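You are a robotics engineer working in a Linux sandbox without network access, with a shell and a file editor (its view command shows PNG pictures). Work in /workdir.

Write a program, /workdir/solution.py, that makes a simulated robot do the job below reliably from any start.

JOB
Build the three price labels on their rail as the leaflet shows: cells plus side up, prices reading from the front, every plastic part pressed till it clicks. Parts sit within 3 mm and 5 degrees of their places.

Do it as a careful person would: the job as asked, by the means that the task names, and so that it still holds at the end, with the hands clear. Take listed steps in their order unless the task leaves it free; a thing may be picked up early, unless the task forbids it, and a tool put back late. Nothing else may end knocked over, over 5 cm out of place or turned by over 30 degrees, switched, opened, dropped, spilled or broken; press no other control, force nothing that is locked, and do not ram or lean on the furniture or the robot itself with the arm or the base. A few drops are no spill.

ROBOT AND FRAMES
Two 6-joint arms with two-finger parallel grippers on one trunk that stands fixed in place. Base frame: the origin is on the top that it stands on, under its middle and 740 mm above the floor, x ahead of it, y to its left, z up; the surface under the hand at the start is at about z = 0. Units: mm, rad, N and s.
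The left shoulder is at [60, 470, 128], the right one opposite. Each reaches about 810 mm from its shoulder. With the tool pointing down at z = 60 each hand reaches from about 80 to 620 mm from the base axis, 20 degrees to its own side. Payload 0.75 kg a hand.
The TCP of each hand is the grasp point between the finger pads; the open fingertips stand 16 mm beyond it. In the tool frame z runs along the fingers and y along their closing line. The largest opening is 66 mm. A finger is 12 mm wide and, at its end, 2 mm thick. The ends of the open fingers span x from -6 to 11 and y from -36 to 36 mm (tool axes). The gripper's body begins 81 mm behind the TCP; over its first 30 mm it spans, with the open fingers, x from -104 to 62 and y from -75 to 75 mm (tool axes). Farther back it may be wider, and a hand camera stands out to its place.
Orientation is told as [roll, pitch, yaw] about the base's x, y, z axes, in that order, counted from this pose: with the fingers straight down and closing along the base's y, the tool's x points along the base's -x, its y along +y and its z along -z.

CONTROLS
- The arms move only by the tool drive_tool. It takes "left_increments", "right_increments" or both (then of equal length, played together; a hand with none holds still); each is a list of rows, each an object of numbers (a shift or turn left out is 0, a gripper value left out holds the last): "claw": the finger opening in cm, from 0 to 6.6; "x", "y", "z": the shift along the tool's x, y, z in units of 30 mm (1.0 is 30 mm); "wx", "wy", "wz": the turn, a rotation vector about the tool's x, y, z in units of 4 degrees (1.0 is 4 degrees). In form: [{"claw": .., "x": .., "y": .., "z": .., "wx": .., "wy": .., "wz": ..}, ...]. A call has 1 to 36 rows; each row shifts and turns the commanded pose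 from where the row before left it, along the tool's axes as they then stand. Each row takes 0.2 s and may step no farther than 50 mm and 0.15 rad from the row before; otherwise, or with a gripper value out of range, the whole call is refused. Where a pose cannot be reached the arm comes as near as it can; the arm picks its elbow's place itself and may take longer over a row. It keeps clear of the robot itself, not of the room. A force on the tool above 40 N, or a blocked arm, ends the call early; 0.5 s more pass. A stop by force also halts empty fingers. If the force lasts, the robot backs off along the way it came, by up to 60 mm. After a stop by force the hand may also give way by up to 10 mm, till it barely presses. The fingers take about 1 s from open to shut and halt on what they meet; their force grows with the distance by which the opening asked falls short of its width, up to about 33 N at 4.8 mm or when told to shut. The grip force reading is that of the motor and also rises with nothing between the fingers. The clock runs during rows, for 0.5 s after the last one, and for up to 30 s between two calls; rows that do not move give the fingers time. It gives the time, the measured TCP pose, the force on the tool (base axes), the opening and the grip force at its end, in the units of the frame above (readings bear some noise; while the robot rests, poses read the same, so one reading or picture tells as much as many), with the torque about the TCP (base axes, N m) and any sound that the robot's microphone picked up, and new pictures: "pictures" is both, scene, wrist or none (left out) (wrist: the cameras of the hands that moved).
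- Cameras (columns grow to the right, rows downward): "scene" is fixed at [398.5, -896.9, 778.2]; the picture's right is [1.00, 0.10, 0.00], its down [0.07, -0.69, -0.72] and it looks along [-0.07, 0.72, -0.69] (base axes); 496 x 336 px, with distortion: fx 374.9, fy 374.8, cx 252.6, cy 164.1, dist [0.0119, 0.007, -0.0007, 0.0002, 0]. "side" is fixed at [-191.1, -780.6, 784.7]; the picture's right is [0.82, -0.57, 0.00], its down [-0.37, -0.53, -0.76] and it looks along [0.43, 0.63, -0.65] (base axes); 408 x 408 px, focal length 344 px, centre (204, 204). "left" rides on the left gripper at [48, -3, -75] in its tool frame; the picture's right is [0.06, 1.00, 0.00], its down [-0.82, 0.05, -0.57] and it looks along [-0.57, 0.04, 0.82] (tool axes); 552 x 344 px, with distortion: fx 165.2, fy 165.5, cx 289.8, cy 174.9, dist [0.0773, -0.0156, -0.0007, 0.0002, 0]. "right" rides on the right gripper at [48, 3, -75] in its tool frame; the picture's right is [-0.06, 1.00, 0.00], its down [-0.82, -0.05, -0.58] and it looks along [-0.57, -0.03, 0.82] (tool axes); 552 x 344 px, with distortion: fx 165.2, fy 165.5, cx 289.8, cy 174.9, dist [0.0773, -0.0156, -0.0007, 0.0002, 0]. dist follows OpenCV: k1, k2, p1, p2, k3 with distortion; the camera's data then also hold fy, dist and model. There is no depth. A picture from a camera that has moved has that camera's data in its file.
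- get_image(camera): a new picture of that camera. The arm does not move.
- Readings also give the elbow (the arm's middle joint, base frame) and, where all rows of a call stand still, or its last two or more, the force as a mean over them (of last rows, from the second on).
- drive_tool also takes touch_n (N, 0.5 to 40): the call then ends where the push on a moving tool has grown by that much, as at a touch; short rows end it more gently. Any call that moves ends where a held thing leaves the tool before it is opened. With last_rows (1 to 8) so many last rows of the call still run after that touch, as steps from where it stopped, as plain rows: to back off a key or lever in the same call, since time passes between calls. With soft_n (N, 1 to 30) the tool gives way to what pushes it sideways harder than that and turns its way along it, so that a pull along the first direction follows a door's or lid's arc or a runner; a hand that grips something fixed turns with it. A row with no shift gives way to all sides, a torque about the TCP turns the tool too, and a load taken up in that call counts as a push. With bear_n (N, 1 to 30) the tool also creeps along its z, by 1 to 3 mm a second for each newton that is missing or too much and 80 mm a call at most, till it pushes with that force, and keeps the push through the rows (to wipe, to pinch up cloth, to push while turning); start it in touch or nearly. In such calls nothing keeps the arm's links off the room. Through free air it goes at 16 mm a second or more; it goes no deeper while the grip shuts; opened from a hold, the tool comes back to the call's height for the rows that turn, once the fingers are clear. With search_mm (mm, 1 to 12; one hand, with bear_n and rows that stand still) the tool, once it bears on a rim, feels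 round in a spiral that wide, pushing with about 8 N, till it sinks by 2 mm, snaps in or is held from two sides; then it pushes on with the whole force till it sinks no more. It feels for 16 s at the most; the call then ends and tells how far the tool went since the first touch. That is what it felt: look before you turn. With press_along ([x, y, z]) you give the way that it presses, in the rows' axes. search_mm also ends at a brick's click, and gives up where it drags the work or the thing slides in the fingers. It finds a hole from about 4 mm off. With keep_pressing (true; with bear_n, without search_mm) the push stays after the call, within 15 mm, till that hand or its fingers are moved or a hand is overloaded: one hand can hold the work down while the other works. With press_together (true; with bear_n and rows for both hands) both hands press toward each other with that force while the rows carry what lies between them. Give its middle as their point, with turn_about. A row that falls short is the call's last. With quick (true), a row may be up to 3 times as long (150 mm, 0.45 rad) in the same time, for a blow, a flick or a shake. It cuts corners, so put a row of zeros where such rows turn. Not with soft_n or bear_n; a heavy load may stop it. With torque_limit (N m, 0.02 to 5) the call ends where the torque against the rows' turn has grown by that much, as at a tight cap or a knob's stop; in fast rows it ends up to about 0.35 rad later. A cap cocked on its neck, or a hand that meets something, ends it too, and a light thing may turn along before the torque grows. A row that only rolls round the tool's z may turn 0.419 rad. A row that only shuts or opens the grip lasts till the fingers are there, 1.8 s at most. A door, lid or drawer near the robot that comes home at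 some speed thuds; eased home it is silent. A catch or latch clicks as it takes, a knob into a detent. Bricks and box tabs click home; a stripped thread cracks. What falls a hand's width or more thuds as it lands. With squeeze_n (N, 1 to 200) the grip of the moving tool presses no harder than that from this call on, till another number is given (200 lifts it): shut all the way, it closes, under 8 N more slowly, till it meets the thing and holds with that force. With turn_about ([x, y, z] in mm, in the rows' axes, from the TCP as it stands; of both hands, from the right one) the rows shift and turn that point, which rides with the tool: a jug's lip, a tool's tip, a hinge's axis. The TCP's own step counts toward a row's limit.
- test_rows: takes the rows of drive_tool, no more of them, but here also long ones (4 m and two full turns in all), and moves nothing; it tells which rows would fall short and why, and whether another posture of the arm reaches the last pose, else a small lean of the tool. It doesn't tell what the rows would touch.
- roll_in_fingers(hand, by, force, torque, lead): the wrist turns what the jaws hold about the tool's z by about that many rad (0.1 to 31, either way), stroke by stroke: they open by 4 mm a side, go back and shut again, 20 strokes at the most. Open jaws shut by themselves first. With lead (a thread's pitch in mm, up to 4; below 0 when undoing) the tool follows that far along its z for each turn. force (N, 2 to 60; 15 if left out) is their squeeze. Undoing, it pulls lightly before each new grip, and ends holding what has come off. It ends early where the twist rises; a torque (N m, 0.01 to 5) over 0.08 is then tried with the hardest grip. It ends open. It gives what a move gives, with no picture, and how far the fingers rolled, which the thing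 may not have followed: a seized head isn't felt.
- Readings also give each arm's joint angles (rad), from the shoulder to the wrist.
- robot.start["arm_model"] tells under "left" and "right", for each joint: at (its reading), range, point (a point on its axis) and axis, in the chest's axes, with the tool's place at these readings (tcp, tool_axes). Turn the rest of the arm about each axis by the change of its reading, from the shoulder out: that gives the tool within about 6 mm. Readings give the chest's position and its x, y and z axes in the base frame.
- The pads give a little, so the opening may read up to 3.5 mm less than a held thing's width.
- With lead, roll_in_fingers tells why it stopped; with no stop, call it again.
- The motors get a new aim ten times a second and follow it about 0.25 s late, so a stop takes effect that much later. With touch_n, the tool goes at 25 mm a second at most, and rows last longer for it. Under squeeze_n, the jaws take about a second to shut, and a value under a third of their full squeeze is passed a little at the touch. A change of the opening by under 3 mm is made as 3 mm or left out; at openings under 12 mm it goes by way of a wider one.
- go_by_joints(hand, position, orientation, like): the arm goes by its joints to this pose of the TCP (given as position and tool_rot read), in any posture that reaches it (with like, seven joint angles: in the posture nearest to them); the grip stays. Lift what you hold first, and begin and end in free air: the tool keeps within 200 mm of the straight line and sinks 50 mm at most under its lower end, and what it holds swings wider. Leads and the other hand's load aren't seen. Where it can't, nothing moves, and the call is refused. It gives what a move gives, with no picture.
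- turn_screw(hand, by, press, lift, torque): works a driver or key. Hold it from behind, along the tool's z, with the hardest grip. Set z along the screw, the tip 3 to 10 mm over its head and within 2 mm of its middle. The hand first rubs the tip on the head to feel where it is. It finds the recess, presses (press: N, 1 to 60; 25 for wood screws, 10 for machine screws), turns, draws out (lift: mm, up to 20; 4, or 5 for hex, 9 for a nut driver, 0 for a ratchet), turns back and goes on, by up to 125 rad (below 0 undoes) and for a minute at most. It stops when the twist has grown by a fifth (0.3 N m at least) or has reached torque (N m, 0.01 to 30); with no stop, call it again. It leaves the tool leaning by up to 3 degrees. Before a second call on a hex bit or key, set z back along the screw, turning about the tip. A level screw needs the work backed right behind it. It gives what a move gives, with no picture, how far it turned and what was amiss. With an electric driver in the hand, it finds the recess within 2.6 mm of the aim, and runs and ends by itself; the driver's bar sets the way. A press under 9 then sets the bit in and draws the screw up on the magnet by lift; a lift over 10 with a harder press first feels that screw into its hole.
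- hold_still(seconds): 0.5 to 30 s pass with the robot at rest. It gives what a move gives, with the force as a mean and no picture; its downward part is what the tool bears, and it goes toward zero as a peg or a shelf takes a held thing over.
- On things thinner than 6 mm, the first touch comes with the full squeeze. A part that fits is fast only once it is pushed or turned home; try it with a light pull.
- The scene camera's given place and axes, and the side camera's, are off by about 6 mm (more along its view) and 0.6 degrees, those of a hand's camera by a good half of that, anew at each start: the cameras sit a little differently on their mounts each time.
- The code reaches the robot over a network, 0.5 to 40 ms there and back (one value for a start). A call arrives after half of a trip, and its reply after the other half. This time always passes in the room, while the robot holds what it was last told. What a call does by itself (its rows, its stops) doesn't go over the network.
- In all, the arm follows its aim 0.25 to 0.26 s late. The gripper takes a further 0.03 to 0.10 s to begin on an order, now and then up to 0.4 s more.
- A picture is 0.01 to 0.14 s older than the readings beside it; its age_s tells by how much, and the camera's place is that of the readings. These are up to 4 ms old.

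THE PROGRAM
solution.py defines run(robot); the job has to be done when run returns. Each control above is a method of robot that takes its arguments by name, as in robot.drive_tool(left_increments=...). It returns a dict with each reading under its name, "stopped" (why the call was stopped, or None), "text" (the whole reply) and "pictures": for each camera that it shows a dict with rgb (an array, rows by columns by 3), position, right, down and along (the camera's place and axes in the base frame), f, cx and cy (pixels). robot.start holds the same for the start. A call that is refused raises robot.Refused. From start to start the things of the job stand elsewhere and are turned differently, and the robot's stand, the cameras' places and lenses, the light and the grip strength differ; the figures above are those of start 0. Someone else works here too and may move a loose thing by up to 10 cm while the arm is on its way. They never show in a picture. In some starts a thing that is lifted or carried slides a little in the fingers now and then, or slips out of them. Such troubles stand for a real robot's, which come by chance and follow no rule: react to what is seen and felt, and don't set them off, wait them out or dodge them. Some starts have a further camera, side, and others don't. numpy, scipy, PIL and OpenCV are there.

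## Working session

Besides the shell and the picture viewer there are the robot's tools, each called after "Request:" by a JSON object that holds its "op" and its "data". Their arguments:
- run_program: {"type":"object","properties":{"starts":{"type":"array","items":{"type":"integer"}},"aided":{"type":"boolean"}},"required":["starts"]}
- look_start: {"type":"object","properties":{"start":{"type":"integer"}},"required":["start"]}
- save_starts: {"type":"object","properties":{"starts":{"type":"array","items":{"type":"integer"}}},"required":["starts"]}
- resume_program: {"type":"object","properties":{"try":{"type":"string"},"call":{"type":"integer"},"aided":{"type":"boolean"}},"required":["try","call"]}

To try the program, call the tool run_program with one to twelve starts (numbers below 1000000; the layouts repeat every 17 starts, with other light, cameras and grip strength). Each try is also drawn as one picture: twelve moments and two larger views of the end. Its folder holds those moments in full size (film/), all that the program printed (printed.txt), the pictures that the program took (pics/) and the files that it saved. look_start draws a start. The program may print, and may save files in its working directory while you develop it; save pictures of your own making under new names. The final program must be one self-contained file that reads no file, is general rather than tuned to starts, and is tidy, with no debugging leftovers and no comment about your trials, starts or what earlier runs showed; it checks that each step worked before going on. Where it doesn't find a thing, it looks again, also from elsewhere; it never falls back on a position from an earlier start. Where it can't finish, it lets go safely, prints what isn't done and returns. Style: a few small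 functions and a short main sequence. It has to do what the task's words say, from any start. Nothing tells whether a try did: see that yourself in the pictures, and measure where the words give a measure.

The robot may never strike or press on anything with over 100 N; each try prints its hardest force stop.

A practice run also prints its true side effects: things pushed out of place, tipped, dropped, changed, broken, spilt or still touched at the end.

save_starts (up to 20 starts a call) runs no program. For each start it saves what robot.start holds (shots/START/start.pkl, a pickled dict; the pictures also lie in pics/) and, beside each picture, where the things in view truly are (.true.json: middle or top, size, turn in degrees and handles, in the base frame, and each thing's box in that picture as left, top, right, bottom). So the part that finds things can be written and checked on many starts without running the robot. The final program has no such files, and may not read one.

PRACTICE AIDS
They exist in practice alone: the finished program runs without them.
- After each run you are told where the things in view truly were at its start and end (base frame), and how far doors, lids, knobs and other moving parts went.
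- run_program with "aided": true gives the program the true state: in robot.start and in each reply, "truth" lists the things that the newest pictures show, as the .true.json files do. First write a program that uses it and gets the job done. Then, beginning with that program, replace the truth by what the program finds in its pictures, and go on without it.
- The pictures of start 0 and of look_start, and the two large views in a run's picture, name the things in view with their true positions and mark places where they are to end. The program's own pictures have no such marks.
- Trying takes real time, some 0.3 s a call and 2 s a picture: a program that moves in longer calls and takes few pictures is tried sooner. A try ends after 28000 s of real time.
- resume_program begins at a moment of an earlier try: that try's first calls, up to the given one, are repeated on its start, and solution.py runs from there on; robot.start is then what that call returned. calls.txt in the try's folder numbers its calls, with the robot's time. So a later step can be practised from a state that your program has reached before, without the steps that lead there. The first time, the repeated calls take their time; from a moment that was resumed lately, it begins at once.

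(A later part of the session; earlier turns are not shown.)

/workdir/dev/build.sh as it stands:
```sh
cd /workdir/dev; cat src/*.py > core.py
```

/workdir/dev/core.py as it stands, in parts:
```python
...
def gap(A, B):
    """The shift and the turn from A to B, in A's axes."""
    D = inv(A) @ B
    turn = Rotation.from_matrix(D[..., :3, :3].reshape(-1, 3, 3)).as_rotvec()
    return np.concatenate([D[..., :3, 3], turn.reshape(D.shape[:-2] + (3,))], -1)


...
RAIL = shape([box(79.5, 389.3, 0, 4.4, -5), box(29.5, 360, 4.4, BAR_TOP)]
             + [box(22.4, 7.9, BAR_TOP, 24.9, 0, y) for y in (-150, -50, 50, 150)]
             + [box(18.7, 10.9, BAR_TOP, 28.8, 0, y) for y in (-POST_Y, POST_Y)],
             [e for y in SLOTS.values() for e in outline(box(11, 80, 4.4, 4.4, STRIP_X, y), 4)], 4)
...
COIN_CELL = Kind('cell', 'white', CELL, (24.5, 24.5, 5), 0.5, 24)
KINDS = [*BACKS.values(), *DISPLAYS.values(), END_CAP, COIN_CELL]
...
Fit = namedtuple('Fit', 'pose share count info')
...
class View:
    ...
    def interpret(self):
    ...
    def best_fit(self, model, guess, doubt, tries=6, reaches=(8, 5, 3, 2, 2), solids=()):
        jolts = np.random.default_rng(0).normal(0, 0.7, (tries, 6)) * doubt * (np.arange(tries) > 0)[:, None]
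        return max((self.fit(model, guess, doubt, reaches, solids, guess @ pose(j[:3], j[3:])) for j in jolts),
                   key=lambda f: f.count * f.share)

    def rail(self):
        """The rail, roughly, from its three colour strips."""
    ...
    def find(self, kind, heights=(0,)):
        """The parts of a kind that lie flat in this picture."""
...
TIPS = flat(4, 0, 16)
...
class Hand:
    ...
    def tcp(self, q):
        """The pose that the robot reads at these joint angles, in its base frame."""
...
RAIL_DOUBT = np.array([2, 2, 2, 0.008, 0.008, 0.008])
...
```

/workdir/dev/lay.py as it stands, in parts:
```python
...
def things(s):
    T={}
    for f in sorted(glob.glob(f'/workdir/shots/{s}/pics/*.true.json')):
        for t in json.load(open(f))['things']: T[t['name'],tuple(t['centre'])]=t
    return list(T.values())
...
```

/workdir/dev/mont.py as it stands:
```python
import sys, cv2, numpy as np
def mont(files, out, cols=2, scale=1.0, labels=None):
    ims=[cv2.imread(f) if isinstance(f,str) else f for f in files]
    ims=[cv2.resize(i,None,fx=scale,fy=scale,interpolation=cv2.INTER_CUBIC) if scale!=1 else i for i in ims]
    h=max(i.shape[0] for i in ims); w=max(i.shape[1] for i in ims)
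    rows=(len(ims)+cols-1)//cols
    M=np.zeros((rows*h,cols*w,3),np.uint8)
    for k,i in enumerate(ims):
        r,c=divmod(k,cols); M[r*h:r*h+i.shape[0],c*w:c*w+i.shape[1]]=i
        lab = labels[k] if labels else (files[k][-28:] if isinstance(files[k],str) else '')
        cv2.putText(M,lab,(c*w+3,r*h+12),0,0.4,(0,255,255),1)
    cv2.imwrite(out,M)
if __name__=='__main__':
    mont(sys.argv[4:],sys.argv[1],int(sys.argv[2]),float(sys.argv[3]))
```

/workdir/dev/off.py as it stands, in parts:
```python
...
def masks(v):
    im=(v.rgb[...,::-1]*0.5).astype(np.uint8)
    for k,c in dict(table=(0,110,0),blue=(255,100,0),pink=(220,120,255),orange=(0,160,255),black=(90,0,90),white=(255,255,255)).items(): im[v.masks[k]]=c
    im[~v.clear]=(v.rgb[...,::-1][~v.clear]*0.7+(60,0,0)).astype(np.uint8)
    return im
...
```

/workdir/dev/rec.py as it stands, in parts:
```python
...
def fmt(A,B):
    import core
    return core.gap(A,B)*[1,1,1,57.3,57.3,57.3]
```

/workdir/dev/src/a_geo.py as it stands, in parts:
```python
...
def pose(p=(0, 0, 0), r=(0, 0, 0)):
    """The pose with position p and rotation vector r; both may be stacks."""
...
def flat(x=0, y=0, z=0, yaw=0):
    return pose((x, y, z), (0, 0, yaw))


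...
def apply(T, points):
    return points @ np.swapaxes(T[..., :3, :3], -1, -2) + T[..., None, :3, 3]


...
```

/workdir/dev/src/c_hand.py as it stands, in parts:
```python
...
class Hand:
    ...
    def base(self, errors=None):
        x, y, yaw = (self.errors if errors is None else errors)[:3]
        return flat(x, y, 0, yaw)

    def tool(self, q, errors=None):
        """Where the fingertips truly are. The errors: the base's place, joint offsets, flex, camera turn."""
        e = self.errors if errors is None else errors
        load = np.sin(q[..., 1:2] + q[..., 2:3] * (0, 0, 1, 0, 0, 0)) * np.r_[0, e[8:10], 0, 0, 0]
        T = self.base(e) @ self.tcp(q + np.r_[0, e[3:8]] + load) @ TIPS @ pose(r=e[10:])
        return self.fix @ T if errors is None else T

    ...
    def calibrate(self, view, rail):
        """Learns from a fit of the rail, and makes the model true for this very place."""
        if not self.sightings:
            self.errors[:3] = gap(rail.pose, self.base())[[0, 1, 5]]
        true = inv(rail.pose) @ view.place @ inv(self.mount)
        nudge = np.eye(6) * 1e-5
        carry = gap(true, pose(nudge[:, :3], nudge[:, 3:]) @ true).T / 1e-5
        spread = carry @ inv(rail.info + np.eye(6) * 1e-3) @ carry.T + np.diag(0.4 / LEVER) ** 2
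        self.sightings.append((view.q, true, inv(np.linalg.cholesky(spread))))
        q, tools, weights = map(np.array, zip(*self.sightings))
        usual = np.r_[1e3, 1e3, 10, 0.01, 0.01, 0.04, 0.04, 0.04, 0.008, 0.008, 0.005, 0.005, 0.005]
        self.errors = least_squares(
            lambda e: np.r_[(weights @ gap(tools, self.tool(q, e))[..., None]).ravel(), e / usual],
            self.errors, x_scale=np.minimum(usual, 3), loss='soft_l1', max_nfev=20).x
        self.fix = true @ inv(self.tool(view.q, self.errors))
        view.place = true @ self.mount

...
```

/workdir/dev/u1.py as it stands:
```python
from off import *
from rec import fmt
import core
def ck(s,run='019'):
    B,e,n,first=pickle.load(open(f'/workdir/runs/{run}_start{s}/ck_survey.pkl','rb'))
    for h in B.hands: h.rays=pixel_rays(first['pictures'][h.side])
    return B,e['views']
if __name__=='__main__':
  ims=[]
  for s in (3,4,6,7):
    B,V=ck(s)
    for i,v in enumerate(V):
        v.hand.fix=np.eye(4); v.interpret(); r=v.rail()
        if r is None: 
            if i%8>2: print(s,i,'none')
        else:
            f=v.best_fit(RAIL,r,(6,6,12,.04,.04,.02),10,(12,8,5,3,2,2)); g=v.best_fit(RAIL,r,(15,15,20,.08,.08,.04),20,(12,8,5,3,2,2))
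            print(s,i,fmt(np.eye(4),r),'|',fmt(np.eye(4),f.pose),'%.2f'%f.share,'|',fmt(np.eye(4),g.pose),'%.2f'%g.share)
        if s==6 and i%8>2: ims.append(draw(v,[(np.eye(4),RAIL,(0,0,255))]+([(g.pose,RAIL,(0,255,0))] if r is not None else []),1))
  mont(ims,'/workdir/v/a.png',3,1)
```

View /workdir/v/a.png

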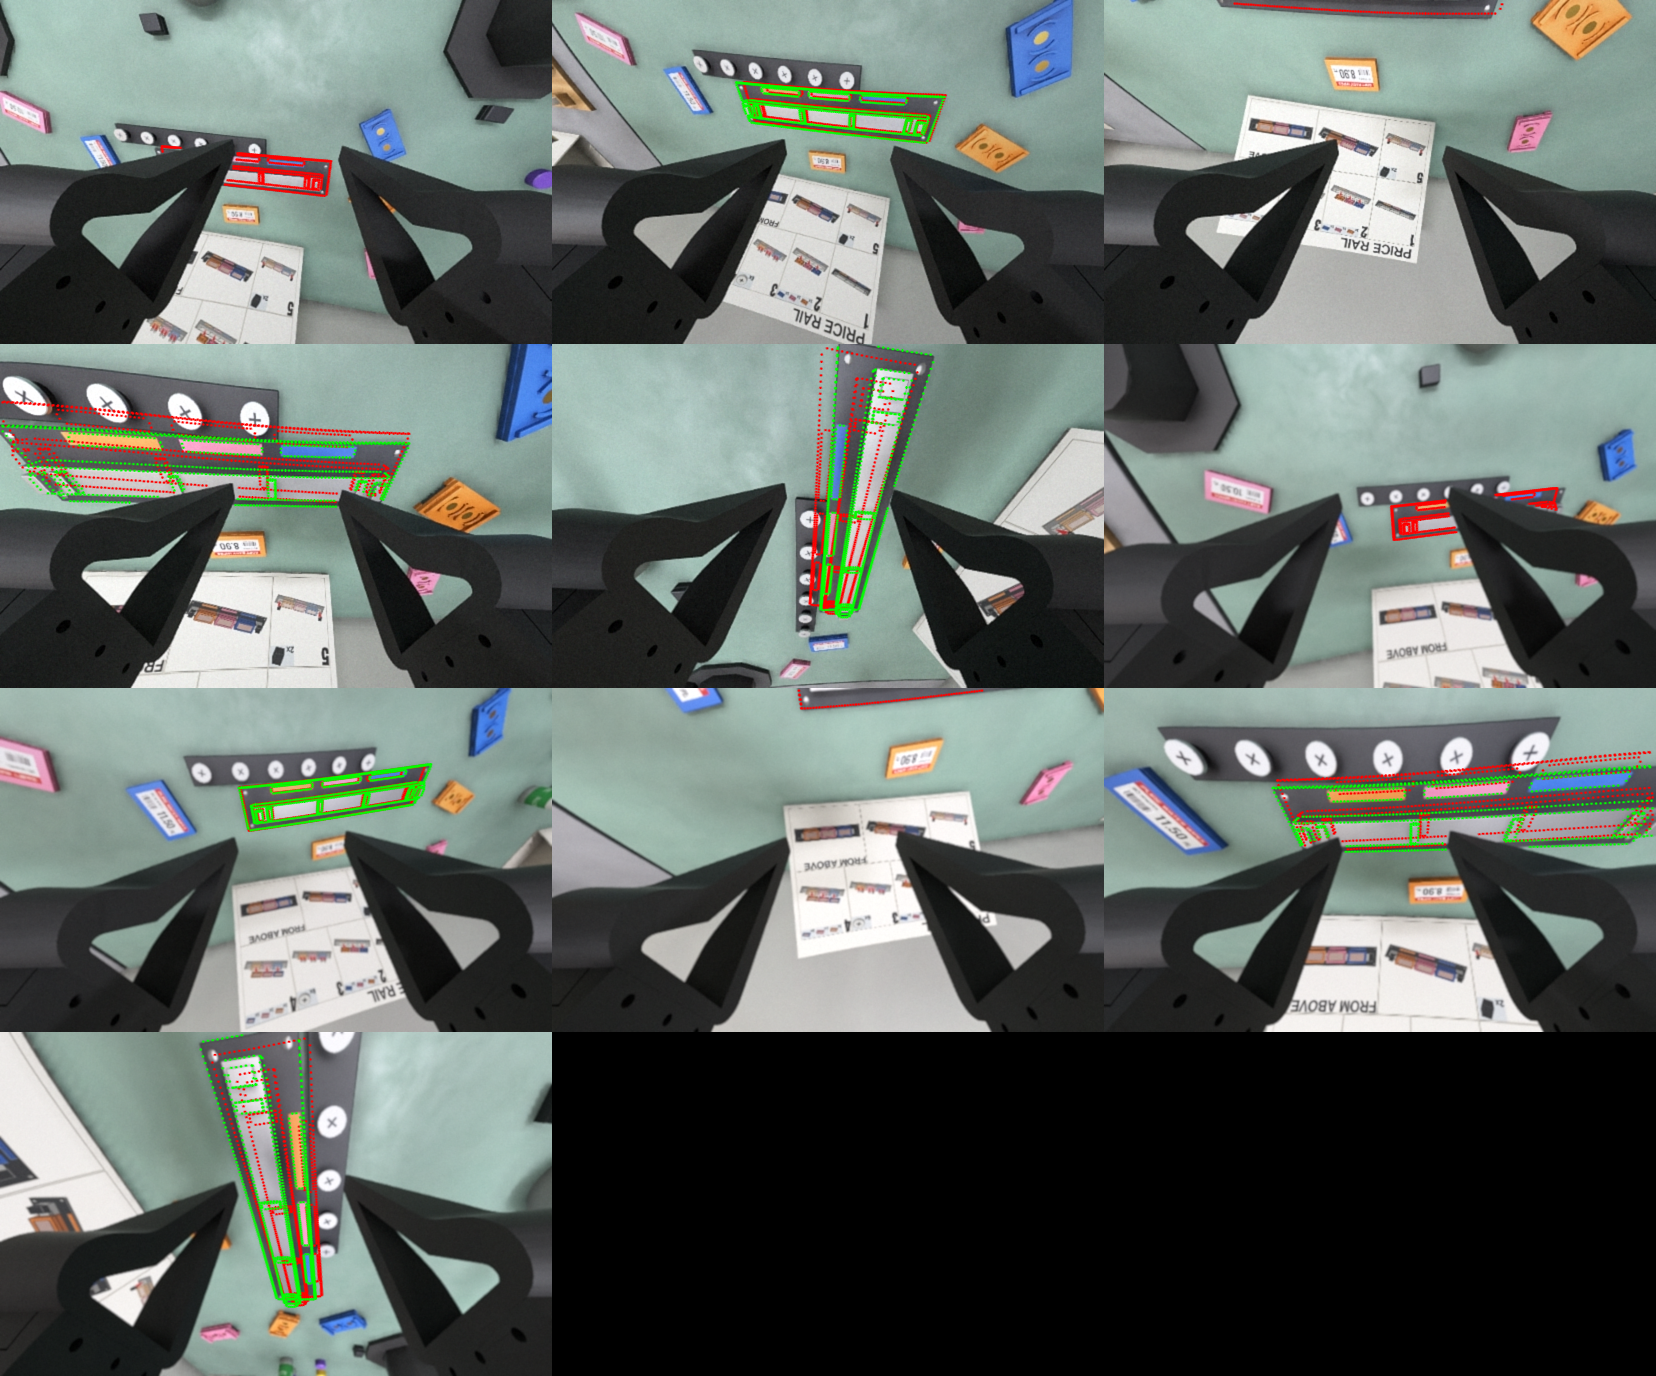

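```bash
cd /workdir; python - <<'EOF'
p='/workdir/dev/src/c_hand.py'; s=open(p).read()
a=s.index("        self.errors = least_squares("); b=s.index("        self.fix = true @")
s=s[:a]+'''        self.errors = least_squares(
            lambda e: np.r_[(weights @ gap(tools, self.tool(q, e))[..., None]).ravel(), e / usual],
            self.errors, method='lm', x_scale='jac').x
'''+s[b:]
open(p,'w').write(s)
EOF
sh dev/build.sh; cat > dev/u2.py <<'EOF'
from u1 import *
I=np.eye(4)
def align(v):
    h=v.hand; h.fix=I; v.interpret()
    f=v.best_fit(RAIL,I,RAIL_DOUBT,3) if h.sightings else Fit(I,0,0,0)
    r=v.rail(); w=''
    if f.share<0.8 and r is not None:
        g=v.best_fit(RAIL,r,(8,8,12,.05,.05,.02),10,(12,8,5,3,2,2))
        if g.count>f.count: f=g; w='wide'
    if f.count>150 and f.share>0.65: h.calibrate(v,f)
    else: w='NO'
    return f,w
for s in range(9):
    B,V=ck(s)
    for h in B.hands: h.errors[:]=0; h.sightings=[]
    for i in (4,3,6,7,12,11,14,15):
        v=V[i]; t=time.time(); f,w=align(v)
        if i%8!=4: print(s,i,fmt(I,f.pose),'%.2f'%f.share,f.count,w,fmt(v.hand.tool(v.q,v.hand.errors),v.hand.tool(v.q))[:3] if i%8==7 else '', v.hand.errors[3:8]*57.3 if i%8==7 else '')
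EOF
cd dev; python u2.py
```

```text
0 3 [-2.54 -2.09  1.35 -0.02  0.01 -0.02] 0.90 418   
0 6 [ 0.07 -0.03 -2.97 -0.19  0.41 -0.03] 0.86 694   
0 7 [-0.33  0.06  0.08 -0.19  0.33 -0.11] 0.89 705  [-0.19 -0.33 -0.07] [ 0.24  0.17 -1.57 -1.34  0.57]
0 11 [-0.91  0.32 -0.08 -0.04 -0.   -0.09] 0.90 529   
0 14 [ 1.19  0.27  0.77 -0.08  0.4  -0.13] 0.89 697   
0 15 [ 1.97 -0.36  0.33 -0.19 -0.11 -0.18] 0.91 716  [0.1  0.64 0.48] [-0.09  0.07 -1.17  0.97  0.12]
1 3 [-1.48 -4.31  0.11  0.27 -0.05  0.38] 0.93 322   
1 6 [-0.16  3.25 -5.14 -0.3   0.6  -0.31] 0.91 749   
1 7 [ 0.32  1.61 -0.5  -0.12  0.22 -0.05] 0.93 723  [-0.88 -0.53 -0.28] [-0.19  0.    3.35  0.89  3.62]
1 11 [-0.22 -1.22  0.17 -0.1  -0.02  0.  ] 0.91 492   
1 14 [0.85 0.07 0.29 0.3  0.42 0.02] 0.88 693   
1 15 [ 0.96 -0.72  0.07 -0.03 -0.08 -0.03] 0.90 709  [-0.3   0.39  0.11] [ 0.03  0.2  -1.65  1.64 -0.57]
2 3 [-2.44 -2.    2.81 -0.23 -0.01  0.11] 0.86 543   
2 6 [-1.36 -1.24 -2.07 -0.15  0.29 -0.15] 0.86 658   
2 7 [-0.13  0.52 -0.02 -0.06  0.25 -0.17] 0.86 675  [-0.34 -0.37  0.02] [ 0.42  0.02 -2.12  0.62  0.95]
2 11 [-1.93  0.55  1.07  0.05 -0.07 -0.  ] 0.84 496   
2 14 [ 0.12 -0.03  0.03 -0.14  0.07 -0.09] 0.93 698   
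2 15 [ 0.37  0.03  0.07 -0.06 -0.09 -0.07] 0.90 693  [ 0.09 -0.01  0.11] [-0.18 -0.02  1.71 -0.85  0.95]
3 3 [ 0.93  1.86 -0.13  0.08 -0.01  0.15] 0.83 494   
3 6 [-1.94  1.26 -3.88 -0.32  0.54 -0.21] 0.96 789   
3 7 [-0.12 -0.22  0.97 -0.24  0.04 -0.18] 0.95 633  [-0.03 -0.25  0.36] [-0.1   0.19  3.12  2.03  0.39]
3 11 [273.24 -57.73   2.32   0.4   -0.02   4.04] 0.89 636 wide  
3 14 [ 0.59 -5.17 -1.01 -0.9   0.59 -0.02] 0.92 743   
3 15 [-0.   -1.39 -1.03 -0.37  0.31 -0.06] 0.91 711  [-0.31  0.27 -0.14] [ 0.08  0.08  0.08 -1.06  3.08]
4 3 [-0.14 -0.49  0.34 -0.07 -0.08  0.25] 0.93 490   
4 6 [-0.24  2.05 -1.79 -0.36  0.45 -0.16] 0.92 780   
4 7 [ 0.48  1.13  0.17 -0.02 -0.1  -0.24] 0.95 647  [-0.54 -0.55  0.19] [-0.06  0.15  2.73  1.34  1.57]
4 11 [ 1.33 -3.13  0.81 -0.   -0.06 -0.19] 0.89 370   
4 14 [-0.24 -1.2  -1.54  0.54  0.3   0.24] 0.91 687   
4 15 [ 1.33 -1.2  -0.37 -0.24 -0.09 -0.09] 0.91 715  [-0.41  0.52  0.08] [-0.15  0.11  2.19  1.25 -0.3 ]
5 3 [-0.31  0.47  1.   -0.09 -0.06  0.19] 0.87 481   
5 6 [-0.52  2.1  -1.65 -0.35  0.15 -0.09] 0.95 783   
5 7 [ 0.89  1.84 -0.57  0.4  -0.26 -0.13] 0.90 698  [-0.64 -0.38  0.18] [-0.05 -0.1   0.98  1.14  0.51]
5 11 [ 1.38 -3.13 -0.6  -0.11 -0.01 -0.26] 0.83 617   
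5 14 [ 0.53 -1.34 -2.06  0.35  0.18  0.15] 0.89 676   
5 15 [ 1.73 -1.57 -0.5  -0.27 -0.09 -0.16] 0.95 746  [-0.6   0.57  0.07] [-0.04 -0.01 -2.49 -1.42 -1.77]
6 3 [-0.88 -0.56  0.24 -0.11  0.11  0.06] 0.88 460   
6 6 [ 0.29  0.6  -1.23 -0.17  0.43 -0.06] 0.88 694   
6 7 [ 1.12 -0.37  1.06 -0.38  0.13  0.02] 0.80 704  [-0.12 -0.73  0.34] [ 0.2   0.24 -4.91  0.09 -0.72]
6 11 [-3.01  3.22  2.43  0.46  0.1   0.03] 0.79 404   
6 14 [ 0.11 -0.13 -0.3   0.26  0.39 -0.05] 0.78 596 wide  
6 15 [ 0.77  0.43  0.11 -0.    0.24 -0.13] 0.73 647  [0.28 0.45 0.12] [-0.01  0.38 -4.35 -0.31  0.56]
7 3 [ 0.44  1.95 -0.05  0.11 -0.01  0.01] 0.92 272   
7 6 [ 0.05 -1.14 -0.38 -0.13  0.19 -0.18] 0.79 639   
7 7 [-1.13 -0.36  0.65 -0.23  0.96 -0.12] 0.86 768  [ 0.03 -0.52  0.45] [ 0.72 -0.02 -4.3  -0.55 -1.84]
7 11 [-0.85  1.2   0.5  -0.    0.04 -0.03] 0.92 536   
7 14 [ 1.5   0.75  0.91  0.15  0.46 -0.23] 0.85 647   
7 15 [ 1.72 -0.66  0.08 -0.13 -0.1  -0.08] 0.90 710  [-0.11  0.67  0.24] [-0.01  0.24 -1.42 -0.28  0.03]
8 3 [ 0.8   1.7   0.31  0.11 -0.08  0.08] 0.81 279   
8 6 [-0.3  -0.06 -2.49 -0.11  0.3  -0.11] 0.91 675   
8 7 [ 0.54  1.02  0.7  -0.1  -0.04 -0.05] 0.84 668  [-0.56 -0.28  0.3 ] [-0.16  0.12  0.3  -1.27 -0.58]
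8 11 [-0.68  1.19  0.86  0.05 -0.03  0.06] 0.89 566   
8 14 [ 1.28  0.34  0.54  0.07  0.41 -0.24] 0.95 740   
8 15 [ 0.88  0.16  0.46  0.07 -0.07 -0.04] 0.88 689  [0.07 0.33 0.22] [-0.01  0.17  1.36 -1.46  0.64]
```

```bash
cd /workdir; cat > dev/u3.py <<'EOF'
from u1 import *
from lay import things
I=np.eye(4)
def align(v):
    h=v.hand; h.fix=I; v.interpret()
    f=v.best_fit(RAIL,I,RAIL_DOUBT,3) if h.sightings else Fit(I,0,0,0)
    r=v.rail()
    if f.share<0.8 and r is not None:
        g=v.best_fit(RAIL,r,(8,8,12,.05,.05,.02),10,(12,8,5,3,2,2))
        if g.count>f.count: f=g
    if f.count>150 and f.share>0.65: h.calibrate(v,f)
def recal(s):
    B,V=ck(s)
    for h in B.hands: h.errors[:]=0; h.sightings=[]
    for i in (4,3,6,7,12,11,14,15): align(V[i])
    for h in B.hands: h.fix=I
    for v in V: v.interpret()
    return B,V
def truth(s,B):
    out={}
    for t in things(s):
        n=t['name']; k='cell' if 'coin' in n else 'end cap' if 'end cap' in n else n.split()[0]+' '+n.split()[-1]
        out.setdefault(k,[]).append(apply(B.hands[0].base(),np.array([t['centre']]))[0,:2])
    return out
if __name__=='__main__':
  for s in range(9):
    B,V=recal(s); tr=truth(s,B); o=[]; fp=[]; t=time.time()
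    for k in KINDS:
        F=[(i,f) for i,v in enumerate(V) for f in v.find(k,(16,) if k is COIN_CELL else (0,))]
        P=np.array(tr[k.name])
        for p in P:
            d=[norm(f.pose[:2,3]-p) for i,f in F]; d=[x for x in d if x<25]
            o.append('%s:%d/%.0f'%(k.name[0]+k.name.split()[-1][0],len(d),max(d+[0])))
        fp+=['%s@%d(%.0f,%.0f)%.2f'%(k.name,i,*f.pose[:2,3],f.share) for i,f in F if norm(P-f.pose[:2,3],axis=1).min()>=25]
    print(s,'%.0fs'%(time.time()-t),' '.join(o)); print('   FP',' '.join(fp))
EOF
cd dev; python u3.py
```

```text
0 5s bb:3/6 pb:9/14 ob:7/8 bd:4/11 pd:5/9 od:5/10 ec:4/8 ec:7/11 cc:6/8 cc:5/8 cc:8/8 cc:7/8 cc:8/9 cc:7/9
   FP end cap@1(-73,156)0.67 cell@3(-3,132)0.52 cell@7(102,-66)0.85 cell@8(-26,-261)0.65 cell@9(-52,-802)0.65 cell@10(-49,-739)0.69 cell@12(682,-253)0.81 cell@12(-3,-167)0.67 cell@13(639,-254)1.00
1 4s bb:9/24 pb:3/11 ob:4/15 bd:4/21 pd:4/24 od:5/22 ec:8/20 ec:4/21 cc:6/14 cc:6/15 cc:5/15 cc:5/18 cc:5/19 cc:6/20
   FP pink display@10(211,-237)0.94 end cap@1(-109,883)0.54 cell@2(-254,404)0.65 cell@8(-49,-741)0.71 cell@9(199,-265)0.75 cell@9(-52,-805)0.65 cell@10(-49,-741)0.59 cell@14(193,-214)0.85
2 4s bb:5/4 pb:4/5 ob:1/5 bd:6/8 pd:4/7 od:4/8 ec:8/9 ec:8/8 cc:3/5 cc:3/5 cc:3/6 cc:5/6 cc:6/6 cc:4/7
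   FP cell@9(588,4)0.77
3 4s bb:5/16 pb:7/20 ob:1/14 bd:5/23 pd:0/0 od:1/24 ec:7/20 ec:0/0 cc:5/18 cc:5/18 cc:5/25 cc:6/25 cc:4/23 cc:3/21
   FP orange display@10(39,-379)0.91 orange display@14(35,-383)0.81 end cap@3(-105,103)0.57 end cap@8(156,-319)1.00 end cap@9(156,-317)1.00 end cap@10(156,-315)1.00 end cap@13(163,-319)0.94 end cap@13(136,163)0.62 cell@3(-172,160)0.65 cell@4(122,-160)0.83 cell@10(-119,-191)1.00 cell@10(-119,-136)1.00
4 4s bb:6/12 pb:3/11 ob:7/15 bd:8/16 pd:5/17 od:6/18 ec:3/12 ec:5/20 cc:9/12 cc:6/13 cc:6/13 cc:5/14 cc:6/16 cc:7/14
   FP 
5 3s bb:6/7 pb:5/10 ob:1/7 bd:2/8 pd:0/0 od:4/8 ec:4/8 ec:0/0 cc:4/6 cc:3/7 cc:3/7 cc:3/7 cc:3/8 cc:5/8
   FP pink back@15(229,349)0.54 cell@11(637,-106)0.83 cell@12(634,-96)0.91 cell@14(405,129)0.60
6 3s bb:6/13 pb:5/18 ob:4/13 bd:3/21 pd:1/23 od:5/23 ec:1/7 ec:0/0 cc:9/13 cc:6/14 cc:6/15 cc:9/16 cc:8/17 cc:8/19
   FP cell@0(225,715)0.59 cell@11(100,-39)0.69 cell@12(-96,-432)0.61
7 4s bb:3/13 pb:6/24 ob:4/12 bd:3/23 pd:5/24 od:1/24 ec:2/14 ec:1/23 cc:3/14 cc:4/15 cc:5/17 cc:5/18 cc:6/20 cc:8/21
   FP pink display@4(-4,-289)0.95 cell@1(699,573)0.57 cell@3(-3,139)0.58 cell@3(-27,-283)0.69 cell@4(97,-190)0.71 cell@9(-48,-805)0.60 cell@10(-49,-742)0.65 cell@13(407,-105)0.88 cell@15(191,710)0.60
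8 5s bb:6/7 pb:6/7 ob:6/17 bd:3/6 pd:3/6 od:5/6 ec:9/8 ec:2/5 cc:7/8 cc:6/3 cc:9/3 cc:10/3 cc:7/3 cc:7/5
   FP pink back@12(8,869)0.52 end cap@12(-43,695)0.71 cell@7(-1,166)0.60 cell@8(219,-841)0.85 cell@9(677,-393)0.53 cell@11(-217,46)0.52 cell@13(606,-211)1.00 cell@13(114,-325)0.65
```

```bash
cd /workdir/dev; cat > u4.py <<'EOF'
from u3 import *
B,V=recal(5)
ims=[]
for i in (8,9,10,11): ims+=[V[i].pic['rgb'][...,::-1].copy(),masks(V[i])]
B,V=recal(3)
for i in (10,11): ims+=[V[i].pic['rgb'][...,::-1].copy(),masks(V[i])]
mont(ims,'/workdir/v/a.png',4,0.85)
for s in range(9):
    B,V=ck(s) if 0 else recal(s); print(s,[h.errors[:3]*[1,1,57.3] for h in B.hands])
EOF
python u4.py
```

```text
0 [array([-335.02,  109.13,   -0.52]), array([-329.35,  112.71,    0.24])]
1 [array([-316.31,   63.76,    0.84]), array([-326.33,   62.84,    0.26])]
2 [array([-281.21,  157.82,   -0.34]), array([-278.14,  160.36,   -0.6 ])]
3 [array([-261.8 ,   62.63,    0.84]), array([-280.24,   64.87,   -0.77])]
4 [array([-317.38,  -38.46,    0.8 ]), array([-318.9 ,  -41.53,   -0.55])]
5 [array([-272.73,  -38.59,    0.23]), array([-290.55,  -39.2 ,    0.94])]
6 [array([-340.16,  -42.02,   -1.5 ]), array([-338.98,  -37.01,    0.98])]
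7 [array([-342.2 ,  107.4 ,   -1.29]), array([-332.36,  112.69,    0.22])]
8 [array([-331.6 ,  162.84,   -0.47]), array([-330.02,  160.12,   -0.5 ])]
```

View /workdir/v/a.png

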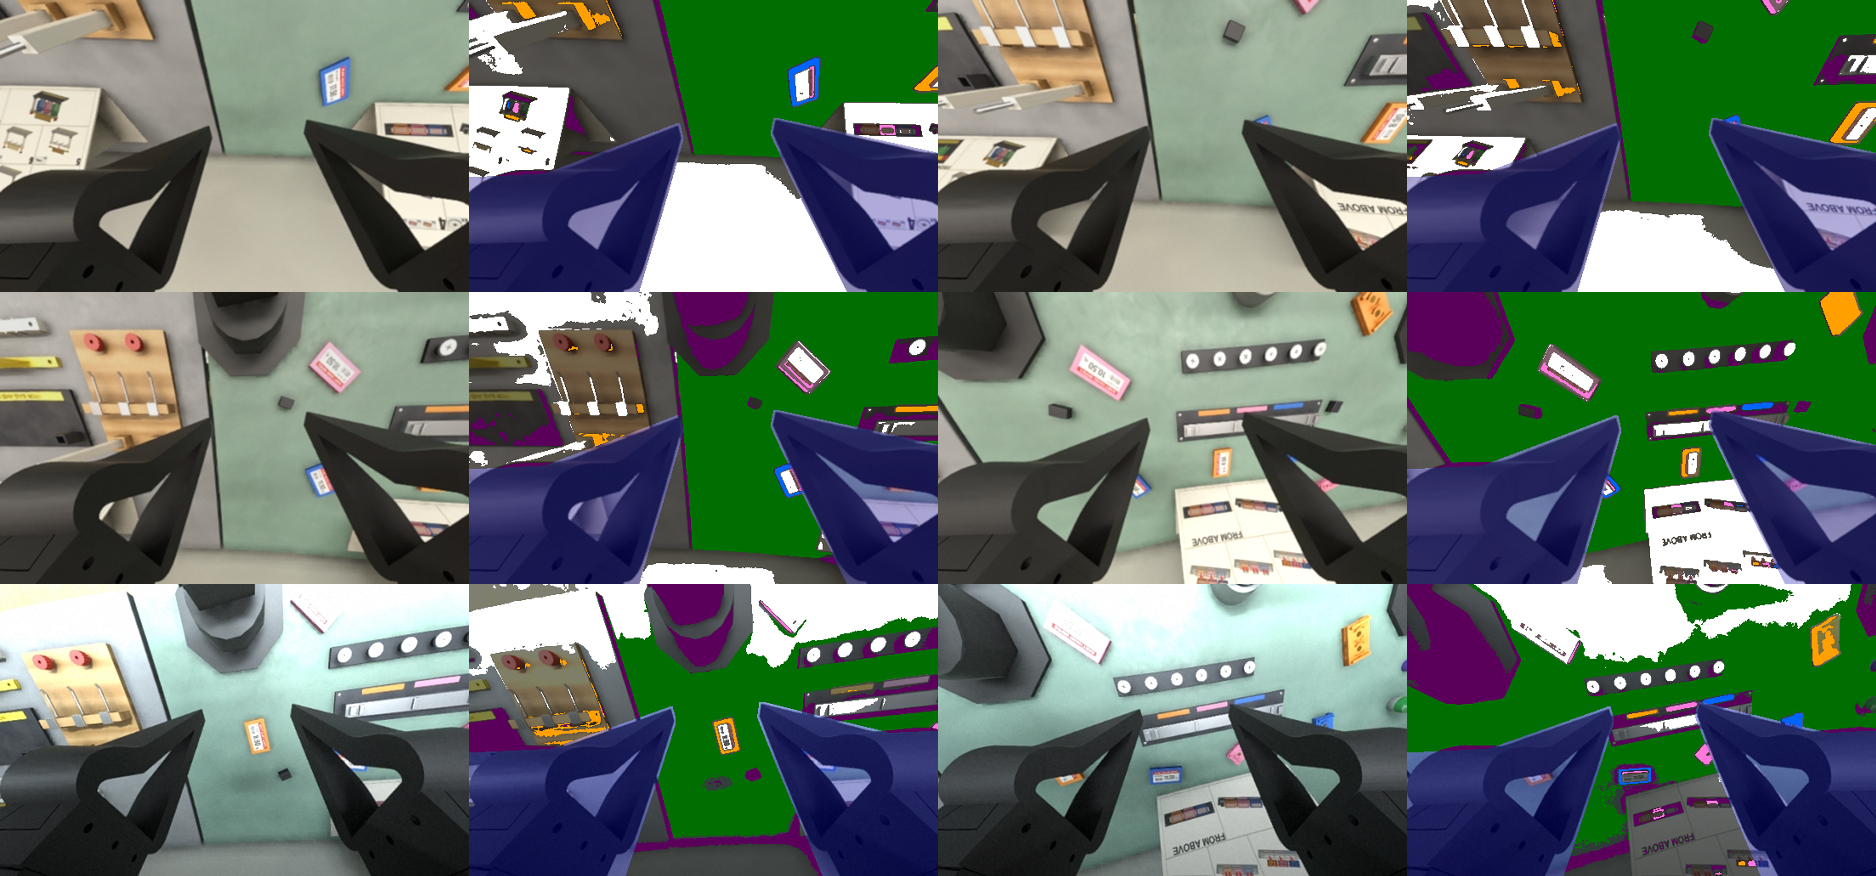

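```bash
cd /workdir/dev; cat > u5.py <<'EOF'
from u3 import *
RP={0:(330,-110),1:(330,-60),2:(280,-160),3:(280,-60),4:(330,40),5:(280,40),6:(330,40),7:(330,-110),8:(330,-160)}
for s in (1,3,4,6,7):
    B,V=recal(s)
    for h in B.hands:
        for q,true,w in h.sightings:
            A=h.tcp(q); Tt=flat(*RP[s])@true@inv(TIPS); g=gap(A,Tt); R=A[:3,:3]
            print(s,h.side[0],q,'base',R@g[:3],R@g[3:]*57.3,'tool',g[3:]*57.3)
EOF
python u5.py
```

```text
1 l [ 0.95 -0.02  1.51  0.18  1.42  0.94] base [ 2.07  6.17 -0.08] [-1.61  4.41  3.77] tool [ 1.64  3.14 -4.87]
1 l [ 0.94 -0.12  1.64  0.32  1.63  0.96] base [2.54 9.04 1.68] [-1.62  4.2   3.39] tool [ 2.53  3.54 -3.58]
1 l [ 1.05  0.65  0.97 -0.01  1.53  0.97] base [1.88 5.78 1.64] [-0.98  3.15  4.72] tool [ 1.21  3.16 -4.66]
1 l [ 1.05  0.49  1.26 -0.04  1.38 -0.52] base [0.89 4.38 1.51] [-1.02  3.09  5.15] tool [ 3.15 -0.84 -5.14]
1 r [ 0.95 -0.02  1.51  0.17  1.42  0.94] base [ 6.25 -5.17 -3.71] [-2.35 -0.28  0.98] tool [ 2.35  0.02 -1.01]
1 r [ 0.94 -0.13  1.64  0.32  1.62  0.96] base [ 7.2  -5.52 -3.38] [-2.17 -0.25  1.24] tool [ 2.42 -0.06 -0.68]
1 r [0.95 0.24 1.62 0.01 1.26 0.97] base [ 4.54 -4.98 -1.78] [-2.6  -0.46  1.23] tool [ 2.57 -0.48 -1.27]
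1 r [ 0.87  0.13  1.78  0.03  1.2  -0.61] base [ 3.57 -4.43 -1.93] [-2.31 -0.03  1.43] tool [ 0.19  2.3  -1.44]
3 l [ 0.95 -0.02  1.51  0.17  1.42  0.95] base [ 4.27  8.52 -2.96] [-0.77  4.26  0.42] tool [ 0.77  3.96 -1.63]
3 l [ 0.94 -0.13  1.64  0.32  1.63  0.96] base [3.87 7.38 0.28] [-0.65  4.01  0.21] tool [ 0.77  3.91 -0.78]
3 l [ 1.13  0.56  1.13 -0.01  1.46  1.12] base [4.44 9.16 1.02] [0.4  3.52 1.58] tool [-0.36  3.54 -1.55]
3 l [ 1.11  0.44  1.33 -0.01  1.37 -0.4 ] base [ 4.    8.98 -0.03] [0.63 3.89 1.96] tool [ 3.85  0.89 -1.93]
3 r [ 0.94 -0.12  1.63  0.32  1.63  0.96] base [-0.89  5.01 -1.52] [-0.4   0.02 -4.04] tool [-0.62 -0.73  3.94]
3 r [1.02 0.14 1.76 0.   1.23 0.94] base [-0.84  3.43 -1.57] [ 0.52 -0.54 -3.98] tool [-0.46 -0.6   3.98]
3 r [ 0.96  0.05  1.88  0.    1.22 -0.61] base [-1.68  3.97 -1.28] [ 0.96 -0.76 -3.87] tool [ 0.75 -0.98  3.87]
4 l [ 0.96 -0.02  1.5   0.17  1.41  0.95] base [ 1.04  7.59 -1.53] [-0.86  3.58  1.66] tool [ 0.87  2.95 -2.62]
4 l [ 0.95 -0.12  1.64  0.32  1.62  0.96] base [0.89 7.01 1.  ] [-0.61  3.43  1.4 ] tool [ 1.02  3.13 -1.81]
4 l [0.93 0.33 1.49 0.   1.31 0.89] base [-0.01  5.48  0.08] [-0.46  2.69  3.02] tool [ 0.54  2.66 -3.03]
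4 l [ 0.88  0.24  1.63 -0.01  1.27 -0.66] base [-0.82  4.13 -0.45] [-0.61  2.89  3.33] tool [ 2.9  -0.47 -3.35]
4 r [ 0.95 -0.02  1.51  0.17  1.42  0.94] base [ 1.78 -6.35 -1.27] [0.71 2.32 0.21] tool [-0.72  2.28  0.46]
4 r [ 0.94 -0.13  1.64  0.32  1.62  0.96] base [ 1.77 -4.25 -0.23] [0.58 2.26 0.38] tool [-0.53  2.31 -0.09]
4 r [ 1.03  0.57  1.11 -0.01  1.48  1.04] base [ 1.8  -5.2   0.63] [-0.08  2.29 -0.55] tool [0.08 2.3  0.52]
4 r [ 1.02  0.41  1.38 -0.03  1.34 -0.48] base [ 0.8  -4.69  0.05] [ 0.27  2.43 -0.67] tool [-2.44 -0.1   0.67]
6 l [ 0.95 -0.02  1.51  0.18  1.42  0.94] base [ 7.3   2.1  -6.05] [ 2.85 -3.79 -1.93] tool [-2.87 -3.07  2.93]
6 l [ 0.94 -0.12  1.64  0.32  1.62  0.96] base [ 9.29  3.67 -7.67] [ 2.74 -3.61 -2.09] tool [-3.26 -3.23  1.97]
6 l [1.01 0.28 1.57 0.   1.29 1.05] base [ 5.8   0.27 -1.98] [ 2.77 -3.9  -3.52] tool [-2.6  -3.98  3.56]
6 l [ 0.97  0.18  1.72 -0.    1.24 -0.48] base [ 5.46  0.57 -2.48] [ 3.02 -3.54 -3.84] tool [-3.87  2.58  3.85]
6 r [ 0.95 -0.02  1.51  0.18  1.42  0.94] base [ 5.69 -2.19 -5.74] [-2.39 -3.12  0.1 ] tool [ 2.4  -2.95 -0.97]
6 r [ 0.94 -0.13  1.64  0.32  1.62  0.96] base [ 8.17 -2.59 -7.53] [-2.72 -2.94  0.14] tool [ 2.75 -2.91  0.  ]
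6 r [1.09 0.52 1.19 0.   1.42 1.09] base [ 4.29  0.32 -2.38] [-2.26 -3.82  1.04] tool [ 2.23 -3.83 -1.07]
6 r [ 1.05  0.4   1.39  0.    1.34 -0.44] base [ 3.79 -0.76 -2.59] [-2.21 -3.67  1.47] tool [ 3.82  1.9  -1.51]
7 l [ 0.95 -0.01  1.49  0.18  1.42  0.94] base [ 5.09 -2.95 -8.35] [ 2.43 -3.74 -2.87] tool [-2.46 -2.74  3.82]
7 l [ 0.94 -0.14  1.65  0.32  1.62  0.96] base [ 7.33 -1.98 -9.56] [ 2.17 -3.37 -2.9 ] tool [-2.92 -2.81  2.84]
7 l [1.11 0.75 0.78 0.01 1.59 1.16] base [ 1.44 -4.54 -5.37] [ 2.16 -3.69 -2.99] tool [-1.98 -3.7   3.1 ]
7 l [ 1.09  0.59  1.08  0.01  1.45 -0.35] base [ 1.5  -4.48 -5.9 ] [ 2.35 -4.31 -3.5 ] tool [-4.5   1.79  3.59]
7 r [ 0.95 -0.01  1.5   0.17  1.42  0.94] base [ 3.76  1.12 -1.2 ] [-0.71 -0.87 -0.01] tool [ 0.71 -0.84 -0.24]
7 r [ 0.94 -0.12  1.63  0.32  1.63  0.96] base [ 4.37  0.04 -2.18] [-0.65 -0.86  0.05] tool [ 0.66 -0.85 -0.04]
7 r [0.85 0.1  1.83 0.01 1.2  0.84] base [ 1.85  0.31 -1.38] [-0.87 -1.23  0.7 ] tool [ 0.87 -1.22 -0.72]
7 r [ 0.76  0.03  1.92  0.02  1.2  -0.73] base [ 0.68  0.37 -1.54] [-0.74 -1.06  0.77] tool [ 1.11  0.66 -0.78]
```

```bash
cd /workdir/dev; cat > u6.py <<'EOF'
from u3 import *
RP={0:(330,-110),1:(330,-60),2:(280,-160),3:(280,-60),4:(330,40),5:(280,40),6:(330,40),7:(330,-110),8:(330,-160)}
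data=[]
for s in range(9):
    B,V=recal(s)
    tr={}
    for t in things(s):
        n=t['name']; k='cell' if 'coin' in n else 'end cap' if 'end cap' in n else n.split()[0]+' '+n.split()[-1]
        tr.setdefault(k,[]).append(np.r_[t['centre'][:2],t['foot_top_z'][0]] if 'foot_top_z' in t else 0)
    for h in B.hands:
        obs=[]
        for i,v in enumerate(V):
            if v.hand is not h: continue
            for k in KINDS:
                for f in v.find(k,(16,) if k is COIN_CELL else (0,)):
                    p=f.pose[:3,3]+np.r_[RP[s],0]; P=np.array(tr[k.name]); j=norm(P-p,axis=1).argmin()
                    if norm(P[j]-p)<28 and f.share>.7:
                        up=np.r_[0,0,k.size[2]]; c=apply(inv(v.place),(f.pose[:3,3]+up)[None])[0]; obs.append((v.q,c,P[j]+up))
        h.rays=None; data.append((s,h,obs,[(q,flat(*RP[s])@T,w) for q,T,w in h.sightings]))
pickle.dump(data,open('/workdir/v/cal.pkl','wb'))
EOF
python u6.py; cat > u7.py <<'EOF'
from off import *
data=pickle.load(open('/workdir/v/cal.pkl','rb'))
def model(h,q,e):
    load=np.sin(q[...,1:2]+q[...,2:3]*(0,0,1,0,0,0))*np.r_[0,e[6:8],0,0,0]
    qq=q+e[:6]+load
    roll=pose(r=qq[...,5:6]*(0,0,1)); sg=1
    return pose(e[14:17],e[17:20])@h.tcp(qq)@pose(e[20:23])@TIPS@pose(r=e[8:11])
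def fit(h,obs,sight,us):
    q,c,P=map(np.array,zip(*obs)); qs,Ts,W=map(np.array,zip(*sight))
    def res(e,parts=False):
        C=inv(model(h,q,e)@h.mount); p=apply(C,P[:,None])[:,0]
        r=(p/norm(p,axis=1)[:,None]*norm(c,axis=1)[:,None]-c)
        b=(W@gap(Ts,model(h,qs,e))[...,None]).ravel()
        return (r,b) if parts else np.r_[r.ravel(),b,e/us]
    e=least_squares(res,np.zeros(23),method='lm',x_scale='jac').x
    r,b=res(e,True); return e,np.sqrt((r**2).sum(1).mean()),np.sqrt((b**2).mean())
z=1e-6
A=np.r_[[.05]*6,.01,.01,[.005]*3,[z]*3,[z]*3,[z]*3,[z]*3]
Bm=np.r_[[.05]*6,.01,.01,[.005]*3,[z]*3,[5]*3,[.01]*3,[z]*3]
Cm=np.r_[[.05]*6,.01,.01,[.005]*3,[z]*3,[z]*3,[z]*3,[5]*3]
for s,h,obs,sight in data:
    e,r,b=fit(h,obs,sight,A); e2,r2,b2=fit(h,obs,sight,Bm); e3,r3,b3=fit(h,obs,sight,Cm)
    print(s,h.side[0],len(obs),'A %.1f %.1f  B %.1f %.1f  C %.1f %.1f'%(r,b,r2,b2,r3,b3),e[:8]*57.3,'|',e2[:6]*57.3,e2[14:17])
EOF
python u7.py
```

```text
0 l 37 A 1.0 0.9  B 0.7 0.7  C 1.0 0.8 [ 0.55  0.33  0.31 -1.43 -1.37  0.57 -0.13 -0.09] | [ 0.45 -0.06  0.91 -1.47 -1.72  0.48] [-0.52 -2.28  1.29]
0 r 47 A 0.9 0.7  B 0.7 0.6  C 0.8 0.6 [ 0.33  0.61 -0.65 -1.23  1.21  0.15 -0.32 -0.22] | [ 0.32 -0.11  0.07 -1.29  1.18  0.29] [ 0.89  1.3  -0.75]
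1 l 36 A 1.1 1.5  B 0.7 1.0  C 0.9 1.2 [-1.5  -0.46  0.07  3.02  0.81  3.13  0.17  0.18] | [-1.25 -0.09 -0.38  2.99  1.32  3.49] [2.09 1.76 0.7 ]
1 r 38 A 1.7 1.1  B 0.6 0.6  C 1.5 0.9 [ 0.01  1.3  -1.53 -1.62  2.29 -0.8  -0.12  0.15] | [ 0.03  0.24  0.2  -1.48  1.68 -0.41] [ 3.88  1.04 -0.26]
2 l 25 A 1.4 1.0  B 1.0 0.7  C 1.4 0.9 [ 0.23  1.16 -1.01 -1.98  0.92  0.91 -0.39 -0.01] | [ 0.18  0.26  0.01 -1.86  0.79  1.07] [ 1.88 -2.13 -2.43]
2 r 38 A 1.7 1.0  B 1.0 0.5  C 1.6 0.9 [-0.26 -0.72  0.5   1.61 -0.89  1.31 -0.38 -0.11] | [-0.33  0.24 -0.36  1.59 -0.52  0.99] [-2.43 -0.42  0.31]
3 l 33 A 2.0 1.9  B 0.6 0.8  C 1.7 1.8 [-1.75  0.52 -1.04  2.59  2.81 -0.2  -0.09  0.1 ] | [-1.51 -0.12  0.05  2.89  2.48  0.29] [ 5.29  2.01 -0.98]
3 r 29 A 1.9 1.1  B 1.7 0.8  C 1.8 1.0 [ 0.29  0.09  0.25  0.14 -0.95  4.03  0.06 -0.21] | [ 0.14  0.44 -0.58  0.14 -0.96  3.7 ] [-1.98 -0.2  -0.96]
4 l 40 A 2.1 2.0  B 0.7 0.9  C 1.5 1.7 [-1.39  0.63 -1.35  2.67  2.23  1.21  0.33  0.43] | [-1.13  0.75 -0.4   2.92  1.83  1.61] [4.01 3.81 1.21]
4 r 41 A 1.5 1.4  B 0.9 0.8  C 1.4 1.2 [-1.1   0.46 -0.86  2.    1.79 -0.67 -0.18  0.14] | [-0.95 -0.1  -0.06  2.13  1.6  -0.36] [ 3.19 -0.96 -0.25]
5 l 21 A 1.2 1.2  B 0.6 0.7  C 1.0 1.0 [-0.82  0.23 -0.9   0.85  1.36  0.08 -0.22  0.49] | [-0.58  0.08 -0.48  0.91  1.5   0.45] [2.19 1.11 0.64]
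5 r 21 A 2.4 1.2  B 0.6 0.8  C 1.9 1.3 [ 1.11  0.03  0.1  -2.24 -1.5  -1.61 -0.37 -0.06] | [ 1.03 -0.38 -0.26 -2.71 -1.08 -1.93] [-3.6   3.06 -1.33]
6 l 35 A 1.6 0.9  B 1.4 0.6  C 1.6 0.8 [ 1.52  1.33 -1.14 -4.8   0.83 -0.73 -0.49 -0.06] | [ 1.46  0.43 -0.07 -4.8   0.38 -0.56] [ 1.3  -1.73 -1.98]
6 r 36 A 1.7 1.0  B 1.5 0.7  C 1.6 0.9 [ 1.3   1.08 -0.8  -4.29  0.52  0.9  -0.54 -0.07] | [ 1.18 -0.06  1.04 -4.18 -0.5   1.02] [1.55 3.03 1.26]
7 l 22 A 1.3 1.0  B 0.7 0.7  C 1.2 0.9 [ 1.55  1.44 -1.05 -4.12 -0.04 -1.58 -0.31 -0.08] | [ 1.32  0.39 -0.13 -4.06 -0.48 -1.79] [-0.76 -2.36 -4.29]
7 r 34 A 0.7 0.7  B 0.6 0.6  C 0.6 0.5 [ 0.53  0.34  0.24 -1.39 -0.12  0.3  -0.25 -0.44] | [ 0.46 -0.06  0.51 -1.43 -0.29  0.27] [-0.05  1.32 -0.09]
8 l 39 A 0.8 0.9  B 0.6 0.7  C 0.8 0.8 [ 0.23 -0.88  1.14  0.12 -1.76 -0.9   0.16 -0.01] | [ 0.24 -0.39  0.37 -0.06 -1.26 -0.94] [-1.31 -0.92  1.47]
8 r 46 A 0.8 0.5  B 0.5 0.4  C 0.8 0.4 [-0.19 -0.61  1.55  1.42 -1.55  0.95  0.05 -0.73] | [-0.23  0.01  0.7   1.41 -1.5   0.77] [-1.44 -0.22  0.84]
```

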